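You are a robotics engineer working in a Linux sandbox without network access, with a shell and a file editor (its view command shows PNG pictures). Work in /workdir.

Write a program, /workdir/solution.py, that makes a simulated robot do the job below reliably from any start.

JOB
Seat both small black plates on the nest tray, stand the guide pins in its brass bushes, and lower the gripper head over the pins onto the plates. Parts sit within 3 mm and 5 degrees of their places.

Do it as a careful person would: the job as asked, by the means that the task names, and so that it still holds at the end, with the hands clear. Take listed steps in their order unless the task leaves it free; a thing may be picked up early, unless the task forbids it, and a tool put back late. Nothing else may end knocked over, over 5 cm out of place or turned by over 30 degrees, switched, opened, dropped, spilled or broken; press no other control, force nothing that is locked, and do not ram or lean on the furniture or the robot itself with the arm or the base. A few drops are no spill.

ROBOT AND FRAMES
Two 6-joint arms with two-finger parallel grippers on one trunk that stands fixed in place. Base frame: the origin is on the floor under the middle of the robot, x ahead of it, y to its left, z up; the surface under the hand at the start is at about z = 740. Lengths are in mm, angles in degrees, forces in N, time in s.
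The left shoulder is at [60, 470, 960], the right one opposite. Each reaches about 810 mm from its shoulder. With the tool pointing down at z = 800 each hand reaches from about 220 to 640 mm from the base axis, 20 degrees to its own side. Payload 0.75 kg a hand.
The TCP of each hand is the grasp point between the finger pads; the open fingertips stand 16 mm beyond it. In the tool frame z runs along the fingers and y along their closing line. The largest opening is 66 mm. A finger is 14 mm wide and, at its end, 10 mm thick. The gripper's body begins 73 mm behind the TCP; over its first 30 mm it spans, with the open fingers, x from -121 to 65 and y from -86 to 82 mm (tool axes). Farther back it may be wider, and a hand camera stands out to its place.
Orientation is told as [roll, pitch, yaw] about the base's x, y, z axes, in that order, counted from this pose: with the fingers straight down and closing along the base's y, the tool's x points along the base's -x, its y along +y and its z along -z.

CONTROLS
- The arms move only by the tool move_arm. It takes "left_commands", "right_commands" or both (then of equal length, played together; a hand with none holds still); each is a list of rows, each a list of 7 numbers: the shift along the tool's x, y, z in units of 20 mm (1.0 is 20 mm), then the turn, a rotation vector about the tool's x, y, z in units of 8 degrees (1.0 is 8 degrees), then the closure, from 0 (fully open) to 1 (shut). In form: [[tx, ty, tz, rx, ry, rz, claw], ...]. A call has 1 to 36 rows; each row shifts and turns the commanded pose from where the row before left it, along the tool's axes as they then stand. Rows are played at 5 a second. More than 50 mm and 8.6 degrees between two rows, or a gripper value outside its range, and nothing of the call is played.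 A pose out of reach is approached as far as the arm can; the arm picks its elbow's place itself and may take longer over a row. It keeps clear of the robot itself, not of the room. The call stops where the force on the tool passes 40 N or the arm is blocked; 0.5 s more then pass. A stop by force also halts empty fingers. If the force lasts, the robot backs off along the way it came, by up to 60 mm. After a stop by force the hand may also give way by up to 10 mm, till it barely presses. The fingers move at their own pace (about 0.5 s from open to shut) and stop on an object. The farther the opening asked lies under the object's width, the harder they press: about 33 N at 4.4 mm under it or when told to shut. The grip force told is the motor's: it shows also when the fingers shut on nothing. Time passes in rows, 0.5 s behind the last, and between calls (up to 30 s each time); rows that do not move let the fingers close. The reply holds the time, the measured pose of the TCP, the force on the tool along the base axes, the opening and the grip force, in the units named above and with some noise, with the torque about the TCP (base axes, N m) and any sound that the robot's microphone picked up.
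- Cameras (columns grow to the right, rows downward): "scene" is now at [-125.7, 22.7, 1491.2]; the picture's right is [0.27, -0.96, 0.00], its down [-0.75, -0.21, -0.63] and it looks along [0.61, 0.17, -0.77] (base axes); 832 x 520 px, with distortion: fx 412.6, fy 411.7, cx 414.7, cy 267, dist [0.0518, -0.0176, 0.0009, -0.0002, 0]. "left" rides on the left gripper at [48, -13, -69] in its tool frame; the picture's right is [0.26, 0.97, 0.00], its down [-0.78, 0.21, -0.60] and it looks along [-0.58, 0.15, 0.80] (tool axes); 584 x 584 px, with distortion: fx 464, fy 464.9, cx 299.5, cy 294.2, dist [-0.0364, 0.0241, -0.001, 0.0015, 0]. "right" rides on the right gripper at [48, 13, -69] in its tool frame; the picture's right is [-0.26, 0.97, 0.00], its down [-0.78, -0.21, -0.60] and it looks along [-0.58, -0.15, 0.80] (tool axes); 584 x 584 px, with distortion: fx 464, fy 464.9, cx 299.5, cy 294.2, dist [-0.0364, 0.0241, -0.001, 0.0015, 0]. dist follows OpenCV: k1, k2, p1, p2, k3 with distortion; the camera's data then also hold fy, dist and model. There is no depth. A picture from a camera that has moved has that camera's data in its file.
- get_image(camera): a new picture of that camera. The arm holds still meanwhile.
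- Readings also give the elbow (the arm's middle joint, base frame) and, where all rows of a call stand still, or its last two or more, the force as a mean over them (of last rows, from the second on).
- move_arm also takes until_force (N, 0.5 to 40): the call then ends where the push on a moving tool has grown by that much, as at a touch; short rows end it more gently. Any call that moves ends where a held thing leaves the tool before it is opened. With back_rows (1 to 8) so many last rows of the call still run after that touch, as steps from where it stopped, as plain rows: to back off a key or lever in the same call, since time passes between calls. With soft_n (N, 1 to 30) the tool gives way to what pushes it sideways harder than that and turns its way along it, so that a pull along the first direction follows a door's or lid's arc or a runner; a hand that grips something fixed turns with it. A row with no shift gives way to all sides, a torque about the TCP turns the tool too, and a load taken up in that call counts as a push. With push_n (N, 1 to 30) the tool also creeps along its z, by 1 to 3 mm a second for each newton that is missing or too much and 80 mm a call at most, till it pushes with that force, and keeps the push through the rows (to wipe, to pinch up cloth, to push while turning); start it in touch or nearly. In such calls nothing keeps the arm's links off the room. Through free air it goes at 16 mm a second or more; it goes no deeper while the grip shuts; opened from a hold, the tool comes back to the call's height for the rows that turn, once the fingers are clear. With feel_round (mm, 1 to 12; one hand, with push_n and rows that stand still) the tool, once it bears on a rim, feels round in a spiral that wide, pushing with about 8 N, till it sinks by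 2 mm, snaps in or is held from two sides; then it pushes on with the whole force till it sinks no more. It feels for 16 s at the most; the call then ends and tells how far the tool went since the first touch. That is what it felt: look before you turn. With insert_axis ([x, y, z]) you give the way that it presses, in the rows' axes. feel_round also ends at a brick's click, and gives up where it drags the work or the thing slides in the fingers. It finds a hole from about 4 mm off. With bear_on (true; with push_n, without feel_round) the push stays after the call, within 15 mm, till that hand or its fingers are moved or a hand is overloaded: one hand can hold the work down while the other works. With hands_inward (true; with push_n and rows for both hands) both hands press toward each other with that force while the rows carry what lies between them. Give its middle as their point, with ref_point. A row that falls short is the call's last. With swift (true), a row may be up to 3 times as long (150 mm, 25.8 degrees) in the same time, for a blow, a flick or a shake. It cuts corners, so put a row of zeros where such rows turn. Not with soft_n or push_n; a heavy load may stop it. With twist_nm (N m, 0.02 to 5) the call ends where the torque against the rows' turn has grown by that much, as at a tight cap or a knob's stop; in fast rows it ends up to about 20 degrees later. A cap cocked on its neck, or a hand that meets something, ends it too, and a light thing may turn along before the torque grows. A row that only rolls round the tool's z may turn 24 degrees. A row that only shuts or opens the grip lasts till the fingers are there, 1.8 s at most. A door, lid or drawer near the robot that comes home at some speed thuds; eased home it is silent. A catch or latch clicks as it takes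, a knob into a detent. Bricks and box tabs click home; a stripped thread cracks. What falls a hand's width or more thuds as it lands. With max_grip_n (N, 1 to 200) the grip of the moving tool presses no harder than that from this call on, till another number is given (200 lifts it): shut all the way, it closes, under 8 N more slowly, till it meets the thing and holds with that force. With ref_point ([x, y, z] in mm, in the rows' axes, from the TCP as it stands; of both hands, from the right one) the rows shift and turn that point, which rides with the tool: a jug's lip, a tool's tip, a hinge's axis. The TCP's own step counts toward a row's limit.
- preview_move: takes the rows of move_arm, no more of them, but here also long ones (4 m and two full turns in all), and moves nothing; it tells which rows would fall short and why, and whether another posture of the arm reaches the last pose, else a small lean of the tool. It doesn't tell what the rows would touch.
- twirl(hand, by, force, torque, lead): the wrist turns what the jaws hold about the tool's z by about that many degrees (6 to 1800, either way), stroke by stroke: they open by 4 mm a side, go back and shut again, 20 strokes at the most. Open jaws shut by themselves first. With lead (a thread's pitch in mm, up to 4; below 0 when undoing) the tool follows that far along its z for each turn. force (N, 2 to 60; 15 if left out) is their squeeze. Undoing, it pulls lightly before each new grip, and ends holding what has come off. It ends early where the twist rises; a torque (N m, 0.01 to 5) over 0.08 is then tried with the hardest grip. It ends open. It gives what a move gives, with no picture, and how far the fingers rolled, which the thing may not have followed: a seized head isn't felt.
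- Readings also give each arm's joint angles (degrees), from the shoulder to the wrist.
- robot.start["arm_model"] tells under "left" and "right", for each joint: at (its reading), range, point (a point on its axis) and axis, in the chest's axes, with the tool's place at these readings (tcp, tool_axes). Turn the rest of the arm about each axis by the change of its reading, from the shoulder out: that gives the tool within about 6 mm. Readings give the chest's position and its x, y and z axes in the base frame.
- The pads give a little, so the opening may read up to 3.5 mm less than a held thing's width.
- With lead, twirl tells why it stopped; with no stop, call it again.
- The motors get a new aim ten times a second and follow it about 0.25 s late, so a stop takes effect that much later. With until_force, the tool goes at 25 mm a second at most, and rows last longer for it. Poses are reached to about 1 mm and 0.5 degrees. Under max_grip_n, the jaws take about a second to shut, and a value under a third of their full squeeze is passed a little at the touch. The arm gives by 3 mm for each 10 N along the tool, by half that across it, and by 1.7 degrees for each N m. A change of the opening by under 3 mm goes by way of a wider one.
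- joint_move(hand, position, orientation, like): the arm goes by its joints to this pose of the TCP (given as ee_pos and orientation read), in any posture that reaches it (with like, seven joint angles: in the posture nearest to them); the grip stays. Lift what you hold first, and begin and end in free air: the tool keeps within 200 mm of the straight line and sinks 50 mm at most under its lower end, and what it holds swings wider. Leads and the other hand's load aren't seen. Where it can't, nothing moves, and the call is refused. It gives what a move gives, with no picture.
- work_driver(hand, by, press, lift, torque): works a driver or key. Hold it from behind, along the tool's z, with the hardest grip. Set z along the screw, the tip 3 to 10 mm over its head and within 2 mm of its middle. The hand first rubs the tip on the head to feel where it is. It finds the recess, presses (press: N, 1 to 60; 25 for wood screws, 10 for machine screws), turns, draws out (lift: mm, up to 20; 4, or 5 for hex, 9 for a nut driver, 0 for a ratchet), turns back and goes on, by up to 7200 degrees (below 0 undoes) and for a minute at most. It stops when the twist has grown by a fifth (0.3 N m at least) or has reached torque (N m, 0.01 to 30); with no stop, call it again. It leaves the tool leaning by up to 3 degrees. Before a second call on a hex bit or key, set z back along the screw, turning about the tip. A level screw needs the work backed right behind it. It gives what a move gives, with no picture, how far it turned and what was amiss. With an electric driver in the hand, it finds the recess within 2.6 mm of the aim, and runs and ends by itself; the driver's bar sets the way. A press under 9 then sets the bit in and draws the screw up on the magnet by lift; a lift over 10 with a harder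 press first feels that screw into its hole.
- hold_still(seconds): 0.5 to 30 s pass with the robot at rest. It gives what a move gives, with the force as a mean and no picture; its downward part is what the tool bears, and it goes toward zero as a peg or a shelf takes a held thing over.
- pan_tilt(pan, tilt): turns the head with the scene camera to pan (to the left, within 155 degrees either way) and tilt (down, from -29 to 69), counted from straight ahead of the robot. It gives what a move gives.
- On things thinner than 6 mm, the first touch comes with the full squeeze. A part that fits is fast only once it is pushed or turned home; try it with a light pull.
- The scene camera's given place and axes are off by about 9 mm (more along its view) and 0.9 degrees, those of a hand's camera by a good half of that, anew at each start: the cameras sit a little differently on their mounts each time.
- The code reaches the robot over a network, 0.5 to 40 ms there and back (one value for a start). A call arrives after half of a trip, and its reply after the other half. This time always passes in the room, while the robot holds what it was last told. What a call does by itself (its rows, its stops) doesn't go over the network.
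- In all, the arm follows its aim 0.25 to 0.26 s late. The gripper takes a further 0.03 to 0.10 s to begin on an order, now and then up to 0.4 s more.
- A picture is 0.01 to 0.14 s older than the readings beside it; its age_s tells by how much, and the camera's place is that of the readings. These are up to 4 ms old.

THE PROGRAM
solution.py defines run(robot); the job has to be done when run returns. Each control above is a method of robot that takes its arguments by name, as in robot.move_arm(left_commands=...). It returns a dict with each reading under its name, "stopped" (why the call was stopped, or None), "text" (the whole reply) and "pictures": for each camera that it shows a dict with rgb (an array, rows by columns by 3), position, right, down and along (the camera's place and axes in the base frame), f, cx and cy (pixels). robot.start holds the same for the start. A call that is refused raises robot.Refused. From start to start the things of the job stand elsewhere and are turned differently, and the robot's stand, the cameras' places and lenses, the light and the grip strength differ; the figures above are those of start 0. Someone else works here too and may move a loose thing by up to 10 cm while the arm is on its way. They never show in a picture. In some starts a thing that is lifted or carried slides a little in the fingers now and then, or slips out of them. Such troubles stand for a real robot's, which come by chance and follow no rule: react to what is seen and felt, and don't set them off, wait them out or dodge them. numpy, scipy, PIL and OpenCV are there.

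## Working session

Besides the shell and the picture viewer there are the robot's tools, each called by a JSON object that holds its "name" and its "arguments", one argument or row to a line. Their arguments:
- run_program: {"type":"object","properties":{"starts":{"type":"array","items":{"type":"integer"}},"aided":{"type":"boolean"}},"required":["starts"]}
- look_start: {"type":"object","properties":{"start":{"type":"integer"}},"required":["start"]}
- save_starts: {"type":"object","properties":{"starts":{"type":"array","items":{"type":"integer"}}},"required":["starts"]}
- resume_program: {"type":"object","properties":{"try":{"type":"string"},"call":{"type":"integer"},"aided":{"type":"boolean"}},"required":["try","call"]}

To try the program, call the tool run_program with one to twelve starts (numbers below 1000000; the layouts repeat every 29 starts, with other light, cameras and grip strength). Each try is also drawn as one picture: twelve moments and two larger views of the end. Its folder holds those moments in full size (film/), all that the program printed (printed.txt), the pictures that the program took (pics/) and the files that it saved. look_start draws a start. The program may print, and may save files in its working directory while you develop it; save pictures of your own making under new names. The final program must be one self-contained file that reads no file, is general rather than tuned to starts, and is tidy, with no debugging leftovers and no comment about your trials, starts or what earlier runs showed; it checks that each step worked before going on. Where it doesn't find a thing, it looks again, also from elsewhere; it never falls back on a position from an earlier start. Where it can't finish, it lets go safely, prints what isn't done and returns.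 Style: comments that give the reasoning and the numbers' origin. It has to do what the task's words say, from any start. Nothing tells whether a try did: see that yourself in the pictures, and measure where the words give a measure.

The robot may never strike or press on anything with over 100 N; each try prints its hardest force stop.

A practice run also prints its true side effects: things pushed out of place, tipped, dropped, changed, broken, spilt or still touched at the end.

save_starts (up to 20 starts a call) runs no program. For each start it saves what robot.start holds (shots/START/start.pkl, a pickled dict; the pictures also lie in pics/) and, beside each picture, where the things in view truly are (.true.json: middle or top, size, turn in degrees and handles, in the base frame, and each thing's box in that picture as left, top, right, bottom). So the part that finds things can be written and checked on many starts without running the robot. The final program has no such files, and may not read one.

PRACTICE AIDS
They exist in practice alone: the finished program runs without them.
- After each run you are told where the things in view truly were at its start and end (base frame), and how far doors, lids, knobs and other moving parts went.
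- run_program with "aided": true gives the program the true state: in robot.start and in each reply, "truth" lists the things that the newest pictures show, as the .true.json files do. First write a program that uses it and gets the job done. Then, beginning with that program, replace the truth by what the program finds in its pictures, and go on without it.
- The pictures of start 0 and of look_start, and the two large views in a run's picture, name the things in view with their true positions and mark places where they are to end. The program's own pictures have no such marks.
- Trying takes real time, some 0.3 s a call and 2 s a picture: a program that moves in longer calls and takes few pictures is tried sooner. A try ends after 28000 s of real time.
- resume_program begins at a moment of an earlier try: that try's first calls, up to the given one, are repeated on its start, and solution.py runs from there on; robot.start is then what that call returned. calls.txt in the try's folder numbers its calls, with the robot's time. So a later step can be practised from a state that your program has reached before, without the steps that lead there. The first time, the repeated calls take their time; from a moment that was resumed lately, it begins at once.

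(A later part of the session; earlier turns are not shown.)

```bash
cd /workdir; cat > show.py <<'E'
import json,sys,pickle,glob
for s in range(int(sys.argv[1]),int(sys.argv[2])):
    d={}
    for f in glob.glob(f'shots/{s}/pics/*.true.json'):
        for t in json.load(open(f))['things']:
            d[(t['name'],tuple(t.get('centre',[0])))]=t
    st=pickle.load(open(f'shots/{s}/start.pkl','rb'))
    print('---',s, st['left_ee_pos'],st['right_ee_pos'], st.get('head pan, tilt'))
    for k in sorted(d):
        t=d[k]
        if 'plug' in k[0]: continue
        if 'size' not in t: print('   ??',t); continue
        print('  ',t['name'][:9],[int(v) for v in t['centre']],int(t['yaw']),t['tilt'],[int(v) for v in t['foot_top_z']] if 'plate' in k[0] else '', t['size'] if not any(w in k[0] for w in ('plate','pin','head','tray','stand','rest','case')) else '',end=';')
    print()
E
python3 show.py 0 40
```

```text
--- 0 [416.4, 299.5, 1037.5] [279.8, -68.6, 1074.8] [15.6, 50.8]
   case [301, -176, 748] -106 0  ;   gripper h [567, 254, 793] 59 0  ;   guide pin [277, 21, 792] -91 0  ;   guide pin [327, 20, 792] -91 0  ;   nest tray [315, 190, 757] -90 0  ;   parking s [556, 193, 761] -90 0  ;   pin block [302, 21, 752] -91 0  ;   ribbed re [455, 65, 748] -90 0  ;   small bla [345, -114, 752] -159 22 [740, 764] ;   small bla [563, 62, 744] -99 0 [740, 748] ;
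--- 1 [387.7, 246.2, 983.8] [277.2, -75.1, 1053.1] [-0.7, 45.9]
   case [320, -205, 748] -87 0  ;   gripper h [615, 158, 793] -90 0  ;   guide pin [285, -30, 792] -71 0  ;   guide pin [333, -14, 792] -71 0  ;   nest tray [315, 140, 757] -90 0  ;   parking s [589, 102, 761] -99 0  ;   pin block [309, -22, 752] -71 0  ;   ribbed re [467, -36, 748] -80 0  ;   small bla [440, 177, 744] -21 0 [740, 748] ;   small bla [499, -63, 758] -162 2 [752, 764] ;
--- 2 [430.9, 366.3, 1058.8] [284.8, -41.1, 1040.4] [23.8, 46.9]
   ?? {'name': 'brown mailer left inner wall', 'centre': [403.0, -239.0, 741.0], 'handles': [[403.0, -218.0, 741.0]], 'moves': 'turns', 'axis': [1.0, 0.0, 0.0], 'pivot': [403.0, -267.0, 741.0], 'now': -0.0, 'shut_open': [90.0, 0.0]}
   case [514, -121, 748] -51 0  ;   gripper h [592, 287, 789] -17 4  ;   guide pin [356, 92, 792] -86 0  ;   guide pin [406, 95, 792] -86 0  ;   nest tray [365, 240, 757] -90 0  ;   parking s [542, 297, 761] -99 0  ;   pin block [381, 94, 752] -86 0  ;   small bla [518, -18, 744] -61 0 [740, 748] ;   small bla [528, 161, 760] -101 0 [756, 764] ;
--- 3 [339.9, 242.5, 1023.3] [278.9, -65.5, 1055.3] [2.1, 47.5]
   case [484, -197, 748] -55 0  ;   gripper h [606, 98, 793] -78 0  ;   guide pin [337, 27, 792] -79 0  ;   guide pin [386, 37, 792] -79 0  ;   nest tray [365, 190, 757] -90 0  ;   parking s [598, 152, 761] -78 0  ;   pin block [362, 32, 752] -79 0  ;   ribbed re [499, 54, 748] -88 0  ;   small bla [504, -91, 752] -113 10 [740, 764] ;   small bla [510, 149, 752] -179 10 [740, 765] ;
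--- 4 [350.9, 227.3, 1071.5] [334.2, -114.3, 985.3] [31.2, 41.7]
   ?? {'name': 'brown mailer left inner wall', 'centre': [353.0, -339.0, 741.0], 'handles': [[353.0, -318.0, 741.0]], 'moves': 'turns', 'axis': [1.0, 0.0, 0.0], 'pivot': [353.0, -367.0, 741.0], 'now': -0.0, 'shut_open': [90.0, 0.0]}
   ?? {'name': 'brown mailer left outer wall', 'centre': [353.0, -402.0, 741.0], 'moves': 'turns', 'axis': [1.0, 0.0, 0.0], 'pivot': [353.0, -432.0, 741.0], 'now': -0.0, 'shut_open': [90.0, 0.0]}
   ?? {'name': 'brown mailer left wall top', 'centre': [353.0, -370.0, 741.0], 'moves': 'turns', 'axis': [1.0, 0.0, 0.0], 'pivot': [353.0, -374.0, 741.0], 'now': -0.0, 'shut_open': [90.0, 0.0]}
   case [320, -205, 748] -87 0  ;   case [440, -205, 748] -92 0  ;   gripper h [628, 160, 785] 85 0  ;   guide pin [313, -84, 792] -80 0  ;   guide pin [363, -75, 792] -80 0  ;   nest tray [315, 140, 757] -90 0  ;   pin block [338, -80, 752] -80 0  ;   ribbed re [455, 15, 748] -90 0  ;   small bla [453, 194, 744] 52 0 [740, 748] ;   small bla [568, 7, 744] -106 0 [740, 748] ;
--- 5 [442.2, 341.7, 1010.2] [347.8, -52.6, 1035.6] [7.8, 58.5]
   ?? {'name': 'brown mailer left inner wall', 'centre': [353.0, -239.0, 741.0], 'handles': [[353.0, -218.0, 741.0]], 'moves': 'turns', 'axis': [1.0, 0.0, 0.0], 'pivot': [353.0, -267.0, 741.0], 'now': -0.0, 'shut_open': [90.0, 0.0]}
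   case [320, -105, 748] -87 0  ;   case [440, -105, 748] -92 0  ;   gripper h [663, 203, 789] 113 6  ;   guide pin [287, 65, 792] -98 0  ;   guide pin [337, 57, 792] -98 0  ;   nest tray [315, 240, 757] -90 0  ;   parking s [591, 209, 761] -125 0  ;   pin block [312, 61, 752] -98 0  ;   small bla [430, -1, 744] -84 0 [740, 748] ;   small bla [467, 227, 746] 69 5 [740, 752] ;
--- 6 [345.0, 71.0, 1017.7] [324.1, -140.4, 1015.6] [3.6, 51.3]
   ?? {'name': 'brown mailer left inner wall', 'centre': [403.0, -389.0, 741.0], 'handles': [[403.0, -368.0, 741.0]], 'moves': 'turns', 'axis': [1.0, 0.0, 0.0], 'pivot': [403.0, -417.0, 741.0], 'now': -0.0, 'shut_open': [90.0, 0.0]}
   ?? {'name': 'brown mailer left wall top', 'centre': [403.0, -420.0, 741.0], 'moves': 'turns', 'axis': [1.0, 0.0, 0.0], 'pivot': [403.0, -424.0, 741.0], 'now': -0.0, 'shut_open': [90.0, 0.0]}
   case [337, -289, 748] -70 0  ;   case [490, -255, 748] -92 0  ;   gripper h [535, 187, 785] -112 0  ;   guide pin [326, -83, 792] -85 0  ;   guide pin [376, -78, 792] -85 0  ;   nest tray [365, 90, 757] -90 0  ;   parking s [605, 95, 761] -90 0  ;   pin block [351, -81, 752] -85 0  ;   ribbed re [505, -35, 748] -90 0  ;   small bla [343, -209, 753] 0 11 [740, 766] ;   small bla [530, -160, 744] 102 0 [740, 748] ;
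--- 7 [400.6, 112.5, 955.7] [456.8, -350.5, 980.9] [13.7, 45.0]
   ?? {'name': 'brown mailer left back ear', 'centre': [426.0, -515.0, 741.0], 'handles': [[422.0, -502.0, 741.0]], 'moves': 'turns', 'axis': [1.0, 0.0, 0.0], 'pivot': [428.0, -535.0, 741.0], 'now': 0.0, 'shut_open': [90.0, 0.0]}
   ?? {'name': 'brown mailer left inner wall', 'centre': [353.0, -439.0, 741.0], 'handles': [[353.0, -418.0, 741.0]], 'moves': 'turns', 'axis': [1.0, 0.0, 0.0], 'pivot': [353.0, -467.0, 741.0], 'now': -0.0, 'shut_open': [90.0, 0.0]}
   ?? {'name': 'brown mailer left lid wing', 'centre': [500.0, -522.0, 741.0], 'handles': [[508.0, -502.0, 741.0]], 'moves': 'turns', 'axis': [1.0, 0.0, 0.0], 'pivot': [499.0, -543.0, 741.0], 'now': 0.0, 'shut_open': [90.0, 0.0]}
   ?? {'name': 'brown mailer left wall top', 'centre': [353.0, -470.0, 741.0], 'moves': 'turns', 'axis': [1.0, 0.0, 0.0], 'pivot': [353.0, -474.0, 741.0], 'now': -0.0, 'shut_open': [90.0, 0.0]}
   case [387, -325, 748] -121 0  ;   gripper h [465, 115, 785] -81 0  ;   guide pin [314, -122, 792] -85 0  ;   guide pin [364, -118, 792] -85 0  ;   nest tray [315, 40, 757] -90 0  ;   parking s [555, 45, 761] -90 0  ;   ribbed re [467, -90, 748] -91 0  ;   small bla [379, -230, 752] -166 10 [740, 764] ;   small bla [536, -135, 753] -110 11 [740, 766] ;
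--- 8 [355.2, 216.6, 1043.7] [342.8, -84.4, 1017.3] [5.3, 40.4]
   ?? {'name': 'brown mailer left inner wall', 'centre': [403.0, -289.0, 741.0], 'handles': [[403.0, -268.0, 741.0]], 'moves': 'turns', 'axis': [1.0, 0.0, 0.0], 'pivot': [403.0, -317.0, 741.0], 'now': -0.0, 'shut_open': [90.0, 0.0]}
   ?? {'name': 'brown mailer left wall top', 'centre': [403.0, -320.0, 741.0], 'moves': 'turns', 'axis': [1.0, 0.0, 0.0], 'pivot': [403.0, -324.0, 741.0], 'now': -0.0, 'shut_open': [90.0, 0.0]}
   case [370, -155, 748] -87 0  ;   case [490, -155, 748] -92 0  ;   gripper h [686, 208, 785] -102 0  ;   guide pin [312, 35, 792] -115 0  ;   guide pin [357, 14, 792] -115 0  ;   nest tray [365, 190, 757] -90 0  ;   parking s [605, 195, 761] -90 0  ;   pin block [334, 25, 752] -115 0  ;   ribbed re [487, 42, 748] -95 0  ;   small bla [499, 214, 744] 137 0 [740, 748] ;   small bla [500, -35, 755] -27 15 [739, 771] ;
--- 9 [363.2, 266.4, 1037.6] [285.1, -41.3, 1051.1] [17.0, 60.1]
   case [370, -155, 748] -87 0  ;   case [490, -155, 748] -92 0  ;   gripper h [710, 132, 760] -157 90  ;   guide pin [353, -22, 792] -76 0  ;   guide pin [402, -10, 792] -76 0  ;   nest tray [365, 190, 757] -90 0  ;   pin block [378, -16, 752] -76 0  ;   ribbed re [506, 150, 748] -94 0  ;   small bla [509, 189, 760] -94 0 [756, 764] ;   small bla [520, 80, 755] -171 19 [744, 766] ;
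--- 10 [327.3, 132.0, 1050.4] [323.6, -140.9, 997.6] [13.7, 39.9]
   ?? {'name': 'brown mailer left inner wall', 'centre': [403.0, -389.0, 741.0], 'handles': [[403.0, -368.0, 741.0]], 'moves': 'turns', 'axis': [1.0, 0.0, 0.0], 'pivot': [403.0, -417.0, 741.0], 'now': -0.0, 'shut_open': [90.0, 0.0]}
   ?? {'name': 'brown mailer left wall top', 'centre': [403.0, -420.0, 741.0], 'moves': 'turns', 'axis': [1.0, 0.0, 0.0], 'pivot': [403.0, -424.0, 741.0], 'now': -0.0, 'shut_open': [90.0, 0.0]}
   case [370, -255, 748] -87 0  ;   case [490, -255, 748] -92 0  ;   gripper h [696, 201, 760] -26 90  ;   guide pin [315, -56, 792] -107 0  ;   guide pin [363, -71, 792] -107 0  ;   nest tray [365, 90, 757] -90 0  ;   pin block [339, -64, 752] -107 0  ;   ribbed re [510, -7, 748] -86 0  ;   small bla [472, -51, 754] -176 24 [740, 769] ;   small bla [590, -99, 744] -75 0 [740, 748] ;
--- 11 [367.6, 281.5, 1086.9] [278.7, -73.8, 1068.6] [33.0, 59.0]
   ?? {'name': 'brown mailer left inner wall', 'centre': [353.0, -289.0, 741.0], 'handles': [[353.0, -268.0, 741.0]], 'moves': 'turns', 'axis': [1.0, 0.0, 0.0], 'pivot': [353.0, -317.0, 741.0], 'now': -0.0, 'shut_open': [90.0, 0.0]}
   case [320, -155, 748] -87 0  ;   case [440, -155, 748] -92 0  ;   gripper h [478, 321, 760] -148 90  ;   guide pin [282, -8, 792] -110 0  ;   guide pin [329, -25, 792] -110 0  ;   nest tray [315, 190, 757] -90 0  ;   parking s [555, 195, 761] -90 0  ;   pin block [306, -16, 752] -110 0  ;   ribbed re [446, 69, 748] -87 0  ;   small bla [438, -32, 752] 59 20 [740, 765] ;   small bla [556, 41, 744] -28 0 [740, 748] ;
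--- 12 [417.0, 362.2, 1080.7] [285.3, -42.1, 1084.8] [9.8, 56.5]
   case [355, -161, 748] -96 0  ;   gripper h [682, 225, 788] 123 5  ;   guide pin [320, 29, 792] -111 0  ;   guide pin [367, 11, 792] -111 0  ;   nest tray [365, 190, 757] -90 0  ;   parking s [622, 241, 761] -103 0  ;   pin block [343, 20, 752] -111 0  ;   ribbed re [495, 171, 748] -91 0  ;   small bla [331, -86, 753] 39 11 [740, 767] ;   small bla [466, 229, 757] -5 3 [751, 764] ;
--- 13 [318.6, 152.3, 1056.4] [333.0, -116.3, 1023.8] [14.6, 59.3]
   ?? {'name': 'brown mailer left inner wall', 'centre': [353.0, -339.0, 741.0], 'handles': [[353.0, -318.0, 741.0]], 'moves': 'turns', 'axis': [1.0, 0.0, 0.0], 'pivot': [353.0, -367.0, 741.0], 'now': -0.0, 'shut_open': [90.0, 0.0]}
   ?? {'name': 'brown mailer left wall top', 'centre': [353.0, -370.0, 741.0], 'moves': 'turns', 'axis': [1.0, 0.0, 0.0], 'pivot': [353.0, -374.0, 741.0], 'now': -0.0, 'shut_open': [90.0, 0.0]}
   case [320, -205, 748] -87 0  ;   case [440, -205, 748] -92 0  ;   gripper h [638, 135, 789] -29 5  ;   guide pin [279, -41, 792] -81 0  ;   guide pin [328, -33, 792] -81 0  ;   nest tray [315, 140, 757] -90 0  ;   parking s [564, 117, 761] -107 0  ;   pin block [304, -37, 752] -81 0  ;   ribbed re [456, -11, 748] -82 0  ;   small bla [444, 85, 752] 83 22 [740, 764] ;   small bla [525, -57, 752] 156 22 [740, 764] ;
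--- 14 [316.7, 319.0, 1071.3] [351.4, -24.4, 982.8] [3.4, 44.4]
   ?? {'name': 'brown mailer left inner wall', 'centre': [353.0, -239.0, 741.0], 'handles': [[353.0, -218.0, 741.0]], 'moves': 'turns', 'axis': [1.0, 0.0, 0.0], 'pivot': [353.0, -267.0, 741.0], 'now': -0.0, 'shut_open': [90.0, 0.0]}
   ?? {'name': 'brown mailer left outer wall', 'centre': [353.0, -302.0, 741.0], 'moves': 'turns', 'axis': [1.0, 0.0, 0.0], 'pivot': [353.0, -332.0, 741.0], 'now': -0.0, 'shut_open': [90.0, 0.0]}
   ?? {'name': 'brown mailer left wall top', 'centre': [353.0, -270.0, 741.0], 'moves': 'turns', 'axis': [1.0, 0.0, 0.0], 'pivot': [353.0, -274.0, 741.0], 'now': -0.0, 'shut_open': [90.0, 0.0]}
   case [429, -124, 748] -67 0  ;   case [542, -84, 748] -72 0  ;   gripper h [665, 212, 785] -73 0  ;   guide pin [300, 71, 792] -81 0  ;   guide pin [349, 79, 792] -81 0  ;   nest tray [315, 240, 757] -90 0  ;   pin block [324, 75, 752] -81 0  ;   ribbed re [455, 115, 748] -90 0  ;   small bla [458, -34, 752] 147 10 [740, 764] ;   small bla [471, 295, 744] 32 0 [740, 748] ;
--- 15 [363.6, 206.1, 1026.0] [285.8, -38.6, 1048.9] [-7.6, 53.0]
   case [370, -155, 748] -87 0  ;   case [490, -155, 748] -92 0  ;   gripper h [561, 254, 789] -12 5  ;   guide pin [371, -6, 792] -89 0  ;   guide pin [421, -5, 792] -89 0  ;   nest tray [365, 190, 757] -90 0  ;   parking s [606, 228, 761] -78 0  ;   pin block [396, -5, 752] -89 0  ;   ribbed re [509, 44, 748] -90 0  ;   small bla [509, 84, 760] -90 0 [756, 764] ;   small bla [564, 17, 755] -80 13 [740, 770] ;
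--- 16 [332.9, 117.0, 1036.7] [369.1, -193.4, 1005.6] [-13.4, 39.8]
   ?? {'name': 'brown mailer left inner wall', 'centre': [403.0, -389.0, 741.0], 'handles': [[403.0, -368.0, 741.0]], 'moves': 'turns', 'axis': [1.0, 0.0, 0.0], 'pivot': [403.0, -417.0, 741.0], 'now': -0.0, 'shut_open': [90.0, 0.0]}
   ?? {'name': 'brown mailer left wall top', 'centre': [403.0, -420.0, 741.0], 'moves': 'turns', 'axis': [1.0, 0.0, 0.0], 'pivot': [403.0, -424.0, 741.0], 'now': -0.0, 'shut_open': [90.0, 0.0]}
   case [307, -300, 748] -90 0  ;   case [490, -255, 748] -92 0  ;   gripper h [532, 171, 789] -31 5  ;   guide pin [318, -58, 792] -104 0  ;   guide pin [367, -70, 792] -104 0  ;   nest tray [365, 90, 757] -90 0  ;   parking s [572, 130, 761] -87 0  ;   pin block [342, -64, 752] -104 0  ;   ribbed re [505, -35, 748] -90 0  ;   small bla [334, -225, 752] -151 22 [740, 764] ;   small bla [587, -108, 744] 9 0 [740, 748] ;
--- 17 [360.3, 210.4, 999.2] [271.5, -98.7, 1079.3] [13.5, 49.2]
   case [320, -205, 748] -87 0  ;   gripper h [660, 159, 785] 57 0  ;   guide pin [307, -12, 792] -91 0  ;   guide pin [357, -13, 792] -91 0  ;   nest tray [315, 140, 757] -90 0  ;   parking s [555, 145, 761] -90 0  ;   pin block [332, -13, 752] -91 0  ;   ribbed re [455, 15, 748] -90 0  ;   small bla [434, -105, 744] 54 0 [740, 748] ;   small bla [463, 161, 744] 146 0 [740, 748] ;
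--- 18 [311.1, 168.8, 1072.0] [324.3, -141.2, 1034.6] [3.2, 48.3]
   ?? {'name': 'brown mailer left inner wall', 'centre': [353.0, -339.0, 741.0], 'handles': [[353.0, -318.0, 741.0]], 'moves': 'turns', 'axis': [1.0, 0.0, 0.0], 'pivot': [353.0, -367.0, 741.0], 'now': -0.0, 'shut_open': [90.0, 0.0]}
   ?? {'name': 'brown mailer left outer wall', 'centre': [353.0, -402.0, 741.0], 'moves': 'turns', 'axis': [1.0, 0.0, 0.0], 'pivot': [353.0, -432.0, 741.0], 'now': -0.0, 'shut_open': [90.0, 0.0]}
   ?? {'name': 'brown mailer left wall top', 'centre': [353.0, -370.0, 741.0], 'moves': 'turns', 'axis': [1.0, 0.0, 0.0], 'pivot': [353.0, -374.0, 741.0], 'now': -0.0, 'shut_open': [90.0, 0.0]}
   case [320, -205, 748] -87 0  ;   case [419, -202, 748] -85 0  ;   gripper h [664, 124, 785] 86 0  ;   guide pin [293, -44, 792] -59 0  ;   guide pin [336, -19, 792] -59 0  ;   nest tray [315, 140, 757] -90 0  ;   pin block [315, -31, 752] -59 0  ;   ribbed re [463, 24, 748] -91 0  ;   small bla [425, -120, 744] -91 0 [740, 748] ;   small bla [446, -12, 759] 142 4 [752, 766] ;
--- 19 [338.5, 97.7, 1029.4] [305.7, -177.0, 1071.9] [6.2, 41.2]
   ?? {'name': 'brown mailer left inner wall', 'centre': [403.0, -389.0, 741.0], 'handles': [[403.0, -368.0, 741.0]], 'moves': 'turns', 'axis': [1.0, 0.0, 0.0], 'pivot': [403.0, -417.0, 741.0], 'now': -0.0, 'shut_open': [90.0, 0.0]}
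   case [370, -255, 748] -87 0  ;   case [476, -288, 748] -97 0  ;   gripper h [620, -69, 785] -111 0  ;   guide pin [323, -102, 792] -83 0  ;   guide pin [373, -96, 792] -83 0  ;   nest tray [365, 90, 757] -90 0  ;   parking s [605, 95, 761] -90 0  ;   pin block [348, -99, 752] -83 0  ;   ribbed re [505, -35, 748] -90 0  ;   small bla [493, -210, 752] 50 22 [740, 764] ;   small bla [502, 93, 744] -43 0 [740, 748] ;
--- 20 [326.1, 135.6, 985.9] [337.1, -99.4, 984.1] [-7.7, 60.8]
< truncated lines 69-73 >
...pen': [90.0, 0.0]}
   case [320, -255, 748] -87 0  ;   case [458, -299, 748] -88 0  ;   gripper h [625, -81, 785] -175 0  ;   guide pin [305, -65, 792] -89 0  ;   guide pin [355, -64, 792] -89 0  ;   nest tray [315, 90, 757] -90 0  ;   parking s [555, 95, 761] -90 0  ;   pin block [330, -64, 752] -89 0  ;   ribbed re [455, -35, 748] -90 0  ;   small bla [412, -218, 752] -173 11 [739, 766] ;   small bla [455, 91, 744] -118 0 [740, 748] ;
--- 22 [316.3, 157.2, 1057.5] [342.6, -83.2, 996.2] [12.1, 48.8]
   ?? {'name': 'brown mailer left front ear', 'centre': [380.0, -415.0, 741.0], 'handles': [[384.0, -402.0, 741.0]], 'moves': 'turns', 'axis': [1.0, 0.0, 0.0], 'pivot': [378.0, -435.0, 741.0], 'now': -0.0, 'shut_open': [90.0, 0.0]}
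   ?? {'name': 'brown mailer left inner wall', 'centre': [453.0, -339.0, 741.0], 'handles': [[453.0, -318.0, 741.0]], 'moves': 'turns', 'axis': [1.0, 0.0, 0.0], 'pivot': [453.0, -367.0, 741.0], 'now': -0.0, 'shut_open': [90.0, 0.0]}
   ?? {'name': 'brown mailer left wall top', 'centre': [453.0, -370.0, 741.0], 'moves': 'turns', 'axis': [1.0, 0.0, 0.0], 'pivot': [453.0, -374.0, 741.0], 'now': -0.0, 'shut_open': [90.0, 0.0]}
   case [420, -205, 748] -87 0  ;   case [540, -205, 748] -92 0  ;   gripper h [676, 156, 793] -117 0  ;   guide pin [402, -20, 792] -99 0  ;   guide pin [452, -27, 792] -99 0  ;   nest tray [415, 140, 757] -90 0  ;   pin block [427, -24, 752] -99 0  ;   ribbed re [553, 126, 748] -92 0  ;   small bla [473, -105, 744] 81 0 [740, 748] ;   small bla [544, 118, 760] 102 0 [756, 764] ;
--- 23 [360.2, 265.6, 996.0] [286.3, -39.1, 1077.4] [28.5, 57.3]
   case [317, -108, 748] -98 0  ;   case [440, -105, 748] -92 0  ;   gripper h [520, -10, 785] -175 0  ;   guide pin [315, 71, 792] -98 0  ;   guide pin [365, 64, 792] -98 0  ;   nest tray [315, 240, 757] -90 0  ;   parking s [555, 245, 761] -90 0  ;   pin block [340, 68, 752] -98 0  ;   ribbed re [455, 115, 748] -90 0  ;   small bla [310, -35, 752] -58 22 [740, 765] ;   small bla [584, 103, 744] -159 0 [740, 748] ;
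--- 24 [426.8, 260.1, 1010.1] [332.1, -116.0, 987.7] [9.3, 50.6]
   ?? {'name': 'brown mailer left inner wall', 'centre': [353.0, -339.0, 741.0], 'handles': [[353.0, -318.0, 741.0]], 'moves': 'turns', 'axis': [1.0, 0.0, 0.0], 'pivot': [353.0, -367.0, 741.0], 'now': -0.0, 'shut_open': [90.0, 0.0]}
   case [325, -201, 748] -82 0  ;   case [440, -205, 748] -92 0  ;   gripper h [562, 157, 760] -122 90  ;   guide pin [291, -9, 792] -114 0  ;   guide pin [337, -30, 792] -114 0  ;   nest tray [315, 140, 757] -90 0  ;   parking s [460, 216, 761] -99 0  ;   pin block [314, -19, 752] -114 0  ;   ribbed re [499, -13, 748] -73 0  ;   small bla [302, -123, 753] -169 11 [740, 766] ;   small bla [525, 5, 760] 23 0 [756, 764] ;
--- 25 [372.6, 187.5, 1007.0] [318.2, -155.2, 1029.2] [-13.8, 46.1]
   ?? {'name': 'brown mailer left inner wall', 'centre': [353.0, -339.0, 741.0], 'handles': [[353.0, -318.0, 741.0]], 'moves': 'turns', 'axis': [1.0, 0.0, 0.0], 'pivot': [353.0, -367.0, 741.0], 'now': -0.0, 'shut_open': [90.0, 0.0]}
   ?? {'name': 'brown mailer left wall top', 'centre': [353.0, -370.0, 741.0], 'moves': 'turns', 'axis': [1.0, 0.0, 0.0], 'pivot': [353.0, -374.0, 741.0], 'now': -0.0, 'shut_open': [90.0, 0.0]}
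   case [320, -205, 748] -87 0  ;   case [440, -205, 748] -92 0  ;   gripper h [396, -110, 785] 5 0  ;   guide pin [317, -12, 792] -88 0  ;   guide pin [367, -10, 792] -88 0  ;   nest tray [315, 140, 757] -90 0  ;   parking s [555, 145, 761] -90 0  ;   pin block [342, -11, 752] -88 0  ;   ribbed re [452, 18, 748] -89 0  ;   small bla [452, 58, 760] -89 0 [756, 764] ;   small bla [545, -56, 744] 16 0 [740, 748] ;
--- 26 [345.6, 71.7, 1038.7] [330.7, -254.6, 1077.2] [-4.0, 41.1]
   ?? {'name': 'brown mailer left inner wall', 'centre': [353.0, -439.0, 741.0], 'handles': [[353.0, -418.0, 741.0]], 'moves': 'turns', 'axis': [1.0, 0.0, 0.0], 'pivot': [353.0, -467.0, 741.0], 'now': -0.0, 'shut_open': [90.0, 0.0]}
   ?? {'name': 'brown mailer left wall top', 'centre': [353.0, -470.0, 741.0], 'moves': 'turns', 'axis': [1.0, 0.0, 0.0], 'pivot': [353.0, -474.0, 741.0], 'now': -0.0, 'shut_open': [90.0, 0.0]}
   case [320, -305, 748] -87 0  ;   case [440, -305, 748] -92 0  ;   gripper h [440, 68, 760] 126 90  ;   guide pin [288, -124, 792] -92 0  ;   guide pin [338, -126, 792] -92 0  ;   nest tray [315, 40, 757] -90 0  ;   parking s [538, 53, 761] -86 0  ;   pin block [313, -125, 752] -92 0  ;   ribbed re [455, -85, 748] -90 0  ;   small bla [423, -212, 744] -72 0 [740, 748] ;   small bla [584, -98, 744] -99 0 [740, 748] ;
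--- 27 [328.0, 131.1, 1023.5] [324.6, -137.4, 1023.8] [20.0, 56.9]
   ?? {'name': 'brown mailer left inner wall', 'centre': [353.0, -389.0, 741.0], 'handles': [[353.0, -368.0, 741.0]], 'moves': 'turns', 'axis': [1.0, 0.0, 0.0], 'pivot': [353.0, -417.0, 741.0], 'now': -0.0, 'shut_open': [90.0, 0.0]}
   case [320, -255, 748] -87 0  ;   case [440, -255, 748] -92 0  ;   gripper h [632, 143, 785] -143 0  ;   guide pin [302, -76, 792] -85 0  ;   guide pin [351, -71, 792] -85 0  ;   nest tray [315, 90, 757] -90 0  ;   parking s [555, 95, 761] -90 0  ;   pin block [326, -73, 752] -85 0  ;   ribbed re [455, -35, 748] -90 0  ;   small bla [379, -172, 744] -180 0 [740, 748] ;   small bla [442, 119, 744] -165 0 [740, 748] ;
--- 28 [320.5, 149.5, 1014.9] [268.7, -105.5, 1060.7] [15.1, 56.6]
   case [370, -255, 748] -87 0  ;   gripper h [708, 197, 760] -33 90  ;   guide pin [320, -143, 792] -53 0  ;   guide pin [360, -113, 792] -53 0  ;   nest tray [365, 90, 757] -90 0  ;   parking s [605, 95, 761] -90 0  ;   pin block [340, -128, 752] -53 0  ;   ribbed re [497, -41, 748] -86 0  ;   small bla [485, 78, 746] 161 2 [740, 752] ;   small bla [540, -43, 756] -23 19 [739, 774] ;
--- 29 [353.0, 224.6, 1051.4] [347.6, -60.7, 1023.2] [15.7, 54.8]
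   ?? {'name': 'brown mailer left inner wall', 'centre': [353.0, -289.0, 741.0], 'handles': [[353.0, -268.0, 741.0]], 'moves': 'turns', 'axis': [1.0, 0.0, 0.0], 'pivot': [353.0, -317.0, 741.0], 'now': -0.0, 'shut_open': [90.0, 0.0]}
   ?? {'name': 'brown mailer left wall top', 'centre': [353.0, -320.0, 741.0], 'moves': 'turns', 'axis': [1.0, 0.0, 0.0], 'pivot': [353.0, -324.0, 741.0], 'now': -0.0, 'shut_open': [90.0, 0.0]}
   case [301, -176, 748] -106 0  ;   case [440, -155, 748] -92 0  ;   gripper h [567, 254, 793] 59 0  ;   guide pin [277, 21, 792] -91 0  ;   guide pin [327, 20, 792] -91 0  ;   nest tray [315, 190, 757] -90 0  ;   parking s [556, 193, 761] -90 0  ;   pin block [302, 21, 752] -91 0  ;   ribbed re [455, 65, 748] -90 0  ;   small bla [345, -114, 752] -159 22 [740, 764] ;   small bla [563, 62, 744] -99 0 [740, 748] ;
--- 30 [405.2, 269.7, 1015.8] [277.5, -77.4, 1065.2] [-4.5, 52.3]
   case [320, -205, 748] -87 0  ;   gripper h [615, 159, 793] -90 0  ;   guide pin [285, -30, 792] -71 0  ;   guide pin [333, -14, 792] -71 0  ;   nest tray [315, 140, 757] -90 0  ;   parking s [589, 102, 761] -99 0  ;   pin block [309, -22, 752] -71 0  ;   ribbed re [467, -36, 748] -80 0  ;   small bla [440, 177, 744] -21 0 [740, 748] ;   small bla [500, -63, 758] -162 2 [752, 764] ;
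--- 31 [383.8, 271.2, 1048.0] [352.0, -11.0, 954.3] [6.2, 57.7]
   ?? {'name': 'brown mailer left inner wall', 'centre': [403.0, -239.0, 741.0], 'handles': [[403.0, -218.0, 741.0]], 'moves': 'turns', 'axis': [1.0, 0.0, 0.0], 'pivot': [403.0, -267.0, 741.0], 'now': -0.0, 'shut_open': [90.0, 0.0]}
   ?? {'name': 'brown mailer left wall top', 'centre': [403.0, -270.0, 741.0], 'moves': 'turns', 'axis': [1.0, 0.0, 0.0], 'pivot': [403.0, -274.0, 741.0], 'now': -0.0, 'shut_open': [90.0, 0.0]}
   case [514, -121, 748] -51 0  ;   case [610, -50, 748] -55 0  ;   gripper h [592, 287, 789] -17 4  ;   guide pin [356, 92, 792] -86 0  ;   guide pin [406, 95, 792] -86 0  ;   nest tray [365, 240, 757] -90 0  ;   parking s [542, 297, 761] -99 0  ;   pin block [381, 94, 752] -86 0  ;   ribbed re [521, 121, 748] -101 0  ;   small bla [518, -18, 744] -61 0 [740, 748] ;   small bla [528, 161, 760] -101 0 [756, 764] ;
--- 32 [365.2, 200.5, 1038.5] [330.6, -118.0, 1038.3] [-5.6, 57.9]
   ?? {'name': 'brown mailer left inner wall', 'centre': [403.0, -289.0, 741.0], 'handles': [[403.0, -268.0, 741.0]], 'moves': 'turns', 'axis': [1.0, 0.0, 0.0], 'pivot': [403.0, -317.0, 741.0], 'now': -0.0, 'shut_open': [90.0, 0.0]}
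   ?? {'name': 'brown mailer left outer wall', 'centre': [403.0, -352.0, 741.0], 'moves': 'turns', 'axis': [1.0, 0.0, 0.0], 'pivot': [403.0, -382.0, 741.0], 'now': -0.0, 'shut_open': [90.0, 0.0]}
   ?? {'name': 'brown mailer left wall top', 'centre': [403.0, -320.0, 741.0], 'moves': 'turns', 'axis': [1.0, 0.0, 0.0], 'pivot': [403.0, -324.0, 741.0], 'now': -0.0, 'shut_open': [90.0, 0.0]}
   case [484, -197, 748] -55 0  ;   gripper h [606, 98, 793] -78 0  ;   guide pin [337, 27, 792] -79 0  ;   guide pin [386, 37, 792] -79 0  ;   nest tray [365, 190, 757] -90 0  ;   parking s [598, 152, 761] -78 0  ;   pin block [362, 32, 752] -79 0  ;   ribbed re [499, 54, 748] -88 0  ;   small bla [504, -91, 752] -113 10 [740, 764] ;   small bla [510, 149, 752] -179 10 [740, 765] ;
--- 33 [321.7, 149.6, 1024.1] [283.9, -50.4, 1075.7] [-3.9, 53.8]
   case [320, -205, 748] -87 0  ;   case [440, -205, 748] -92 0  ;   gripper h [628, 160, 785] 85 0  ;   guide pin [313, -84, 792] -80 0  ;   guide pin [363, -75, 792] -80 0  ;   nest tray [315, 140, 757] -90 0  ;   parking s [555, 145, 761] -90 0  ;   pin block [338, -80, 752] -80 0  ;   ribbed re [455, 15, 748] -90 0  ;   small bla [453, 194, 744] 52 0 [740, 748] ;   small bla [568, 7, 744] -106 0 [740, 748] ;
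--- 34 [418.8, 362.0, 1084.1] [284.0, -37.1, 1036.3] [-1.9, 61.0]
   ?? {'name': 'brown mailer left inner wall', 'centre': [353.0, -239.0, 741.0], 'handles': [[353.0, -218.0, 741.0]], 'moves': 'turns', 'axis': [1.0, 0.0, 0.0], 'pivot': [353.0, -267.0, 741.0], 'now': -0.0, 'shut_open': [90.0, 0.0]}
   ?? {'name': 'brown mailer left wall top', 'centre': [353.0, -270.0, 741.0], 'moves': 'turns', 'axis': [1.0, 0.0, 0.0], 'pivot': [353.0, -274.0, 741.0], 'now': -0.0, 'shut_open': [90.0, 0.0]}
   case [320, -105, 748] -87 0  ;   case [440, -105, 748] -92 0  ;   gripper h [663, 203, 789] 113 6  ;   guide pin [287, 65, 792] -98 0  ;   guide pin [337, 57, 792] -98 0  ;   nest tray [315, 240, 757] -90 0  ;   pin block [312, 61, 752] -98 0  ;   ribbed re [469, 117, 748] -93 0  ;   small bla [430, -1, 744] -84 0 [740, 748] ;   small bla [467, 227, 746] 69 5 [740, 752] ;
--- 35 [343.4, 83.5, 1033.8] [377.2, -176.9, 996.7] [-15.3, 41.6]
   ?? {'name': 'brown mailer left inner wall', 'centre': [403.0, -389.0, 741.0], 'handles': [[403.0, -368.0, 741.0]], 'moves': 'turns', 'axis': [1.0, 0.0, 0.0], 'pivot': [403.0, -417.0, 741.0], 'now': -0.0, 'shut_open': [90.0, 0.0]}
   ?? {'name': 'brown mailer left outer wall', 'centre': [403.0, -452.0, 741.0], 'moves': 'turns', 'axis': [1.0, 0.0, 0.0], 'pivot': [403.0, -482.0, 741.0], 'now': -0.0, 'shut_open': [90.0, 0.0]}
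   ?? {'name': 'brown mailer left wall top', 'centre': [403.0, -420.0, 741.0], 'moves': 'turns', 'axis': [1.0, 0.0, 0.0], 'pivot': [403.0, -424.0, 741.0], 'now': -0.0, 'shut_open': [90.0, 0.0]}
   case [337, -289, 748] -70 0  ;   case [490, -255, 748] -92 0  ;   gripper h [535, 187, 785] -112 0  ;   guide pin [326, -83, 792] -85 0  ;   guide pin [376, -78, 792] -85 0  ;   nest tray [365, 90, 757] -90 0  ;   pin block [351, -81, 752] -85 0  ;   ribbed re [505, -35, 748] -90 0  ;   small bla [343, -209, 753] 0 11 [740, 766] ;   small bla [530, -160, 744] 102 0 [740, 748] ;
--- 36 [342.6, 79.4, 1005.1] [349.6, -228.4, 1038.4] [-17.6, 64.6]
   ?? {'name': 'brown mailer left inner wall', 'centre': [353.0, -439.0, 741.0], 'handles': [[353.0, -418.0, 741.0]], 'moves': 'turns', 'axis': [1.0, 0.0, 0.0], 'pivot': [353.0, -467.0, 741.0], 'now': -0.0, 'shut_open': [90.0, 0.0]}
   case [283, -266, 748] -116 0  ;   case [388, -325, 748] -121 0  ;   gripper h [465, 115, 785] -81 0  ;   guide pin [315, -122, 792] -85 0  ;   guide pin [364, -118, 792] -85 0  ;   nest tray [315, 40, 757] -90 0  ;   parking s [555, 45, 761] -90 0  ;   pin block [339, -120, 752] -85 0  ;   ribbed re [467, -89, 748] -91 0  ;   small bla [379, -229, 752] -166 10 [740, 764] ;   small bla [536, -134, 753] -110 11 [740, 766] ;
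--- 37 [389.8, 317.8, 1073.7] [341.9, -87.8, 985.5] [-11.8, 55.5]
   ?? {'name': 'brown mailer left inner wall', 'centre': [403.0, -289.0, 741.0], 'handles': [[403.0, -268.0, 741.0]], 'moves': 'turns', 'axis': [1.0, 0.0, 0.0], 'pivot': [403.0, -317.0, 741.0], 'now': -0.0, 'shut_open': [90.0, 0.0]}
   ?? {'name': 'brown mailer left outer wall', 'centre': [403.0, -352.0, 741.0], 'moves': 'turns', 'axis': [1.0, 0.0, 0.0], 'pivot': [403.0, -382.0, 741.0], 'now': -0.0, 'shut_open': [90.0, 0.0]}
   ?? {'name': 'brown mailer left wall top', 'centre': [403.0, -320.0, 741.0], 'moves': 'turns', 'axis': [1.0, 0.0, 0.0], 'pivot': [403.0, -324.0, 741.0], 'now': -0.0, 'shut_open': [90.0, 0.0]}
   case [370, -155, 748] -87 0  ;   case [490, -155, 748] -92 0  ;   gripper h [686, 208, 785] -102 0  ;   guide pin [312, 35, 792] -115 0  ;   guide pin [357, 14, 792] -115 0  ;   nest tray [365, 190, 757] -90 0  ;   pin block [334, 25, 752] -115 0  ;   ribbed re [487, 42, 748] -95 0  ;   small bla [499, 214, 744] 137 0 [740, 748] ;   small bla [500, -35, 755] -27 15 [739, 771] ;
--- 38 [371.1, 269.0, 1070.0] [347.7, -57.5, 1031.0] [-7.6, 59.3]
   ?? {'name': 'brown mailer left inner wall', 'centre': [403.0, -289.0, 741.0], 'handles': [[403.0, -268.0, 741.0]], 'moves': 'turns', 'axis': [1.0, 0.0, 0.0], 'pivot': [403.0, -317.0, 741.0], 'now': -0.0, 'shut_open': [90.0, 0.0]}
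   case [370, -155, 748] -87 0  ;   case [490, -155, 748] -92 0  ;   gripper h [710, 132, 760] -157 90  ;   guide pin [353, -22, 792] -76 0  ;   guide pin [402, -10, 792] -76 0  ;   nest tray [365, 190, 757] -90 0  ;   pin block [378, -16, 752] -76 0  ;   ribbed re [506, 150, 748] -94 0  ;   small bla [509, 189, 760] -94 0 [756, 764] ;   small bla [520, 80, 755] -171 19 [744, 766] ;
--- 39 [336.9, 107.5, 1046.6] [320.0, -148.3, 1018.5] [10.7, 47.0]
   ?? {'name': 'brown mailer left inner wall', 'centre': [403.0, -389.0, 741.0], 'handles': [[403.0, -368.0, 741.0]], 'moves': 'turns', 'axis': [1.0, 0.0, 0.0], 'pivot': [403.0, -417.0, 741.0], 'now': -0.0, 'shut_open': [90.0, 0.0]}
   ?? {'name': 'brown mailer left wall top', 'centre': [403.0, -420.0, 741.0], 'moves': 'turns', 'axis': [1.0, 0.0, 0.0], 'pivot': [403.0, -424.0, 741.0], 'now': -0.0, 'shut_open': [90.0, 0.0]}
   case [370, -255, 748] -87 0  ;   case [490, -255, 748] -92 0  ;   gripper h [696, 201, 760] -26 90  ;   guide pin [315, -56, 792] -107 0  ;   guide pin [363, -71, 792] -107 0  ;   nest tray [365, 90, 757] -90 0  ;   parking s [603, 95, 761] -88 0  ;   pin block [339, -64, 752] -107 0  ;   ribbed re [510, -7, 748] -86 0  ;   small bla [472, -51, 754] -176 24 [740, 769] ;   small bla [590, -99, 744] -75 0 [740, 748] ;
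```

```bash
cd /workdir; mkdir -p v; cat > crop.py <<'E'
import sys,cv2
# crop.py in out x0 y0 x1 y1 scale [gamma]
import numpy as np
a=sys.argv
im=cv2.imread(a[1]); x0,y0,x1,y1=map(int,a[3:7]); s=float(a[7])
c=cv2.resize(im[y0:y1,x0:x1],None,fx=s,fy=s,interpolation=cv2.INTER_CUBIC)
if len(a)>8: c=(255*(c/255.)**float(a[8])).astype('uint8')
cv2.imwrite(a[2],c)
E
python3 crop.py shots/0/pics/000_scene.png v/a.png 320 170 620 400 4
```

```text
(no output)
```

View /workdir/v/a.png

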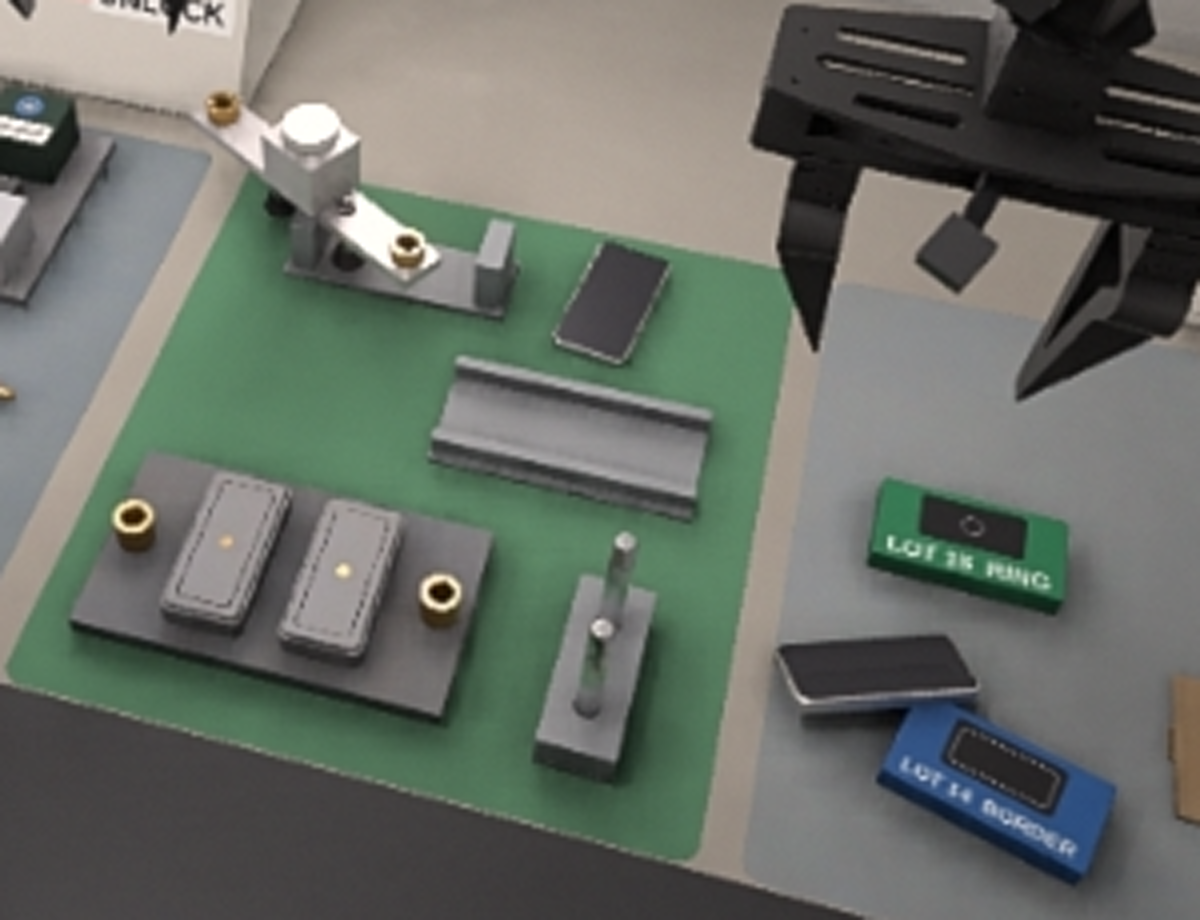

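{"name": "look_start", "arguments": {
  "start": 11
}}

```text
time_s: 0.0
left_ee_pos: [367.6, 281.5, 1086.9]
left_orientation: [0.5, 0.7, -0.1]
left_force: [0.4, -1.0, 0.8]
left_ft_torque: [0.04, 0.03, 0.02]
left_gripper_width: 66.3
left_gripper_force: 0.0
left_joint angles: [31.6, 1.2, 0.0, 83.6, 0.0, 96.1, 31.4]
left_elbow: [114.7, 433.1, 1257.5]
right_ee_pos: [278.7, -73.8, 1068.6]
right_orientation: [-0.8, 0.4, 0.3]
right_force: [0.6, -0.3, 0.8]
right_ft_torque: [0.03, -0.02, 0.01]
right_gripper_width: 66.0
right_gripper_force: 0.1
right_joint angles: [61.1, 19.9, 0.0, 61.3, 0.1, 99.7, 60.8]
right_elbow: [135.4, -331.8, 1223.9]
chest position: [0.7, -0.2, 959.5]
chest axes: [[1.0, 0.0004, 0.0], [-0.0004, 1.0, 0.0], [0.0, 0.0, 1.0]]
head pan, tilt: [33.0, 59.0]
pictures: runs/003_start11/pics/000_scene.png, runs/003_start11/pics/000_right.png, runs/003_start11/pics/000_left.png
```

View /workdir/runs/003_start11/pics/000_scene.png

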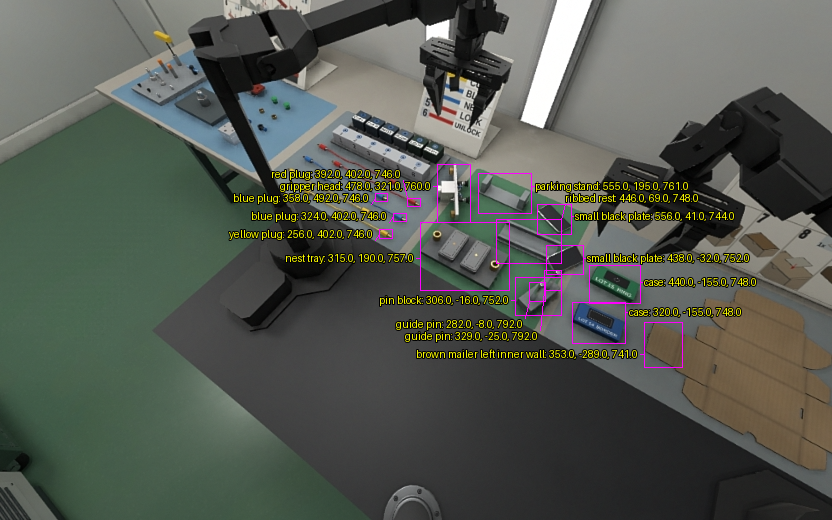

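```bash
cd /workdir; cat > mont.py <<'E'
import sys,cv2,json,numpy as np
ss=list(map(int,sys.argv[2:]))
T=[]
for s in ss:
    im=cv2.imread(f'shots/{s}/pics/000_scene.png')
    th=json.load(open(f'shots/{s}/pics/000_scene.true.json'))['things']
    b=np.array([t['box'] for t in th if any(w in t['name'] for w in('plate','pin','head','tray','stand'))])
    cx=(b[:,0].min()+b[:,2].max())//2; cy=(b[:,1].min()+b[:,3].max())//2
    x0=int(np.clip(cx-160,0,832-320)); y0=int(np.clip(cy-120,0,520-240))
    c=cv2.resize(im[y0:y0+240,x0:x0+320],None,fx=1.6,fy=1.6,interpolation=cv2.INTER_CUBIC)
    cv2.putText(c,str(s),(5,25),0,0.9,(0,255,255),2); T.append(c)
while len(T)%3: T.append(T[0]*0)
cv2.imwrite(sys.argv[1],np.vstack([np.hstack(T[i:i+3]) for i in range(0,len(T),3)]))
E
python3 mont.py v/m1.png 1 2 3 4 5 6 7 8 9; python3 mont.py v/m2.png 10 11 12 13 14 15 16 17 18;python3 mont.py v/m3.png 19 20 21 22 23 24 25 26 28
```

```text
(no output)
```

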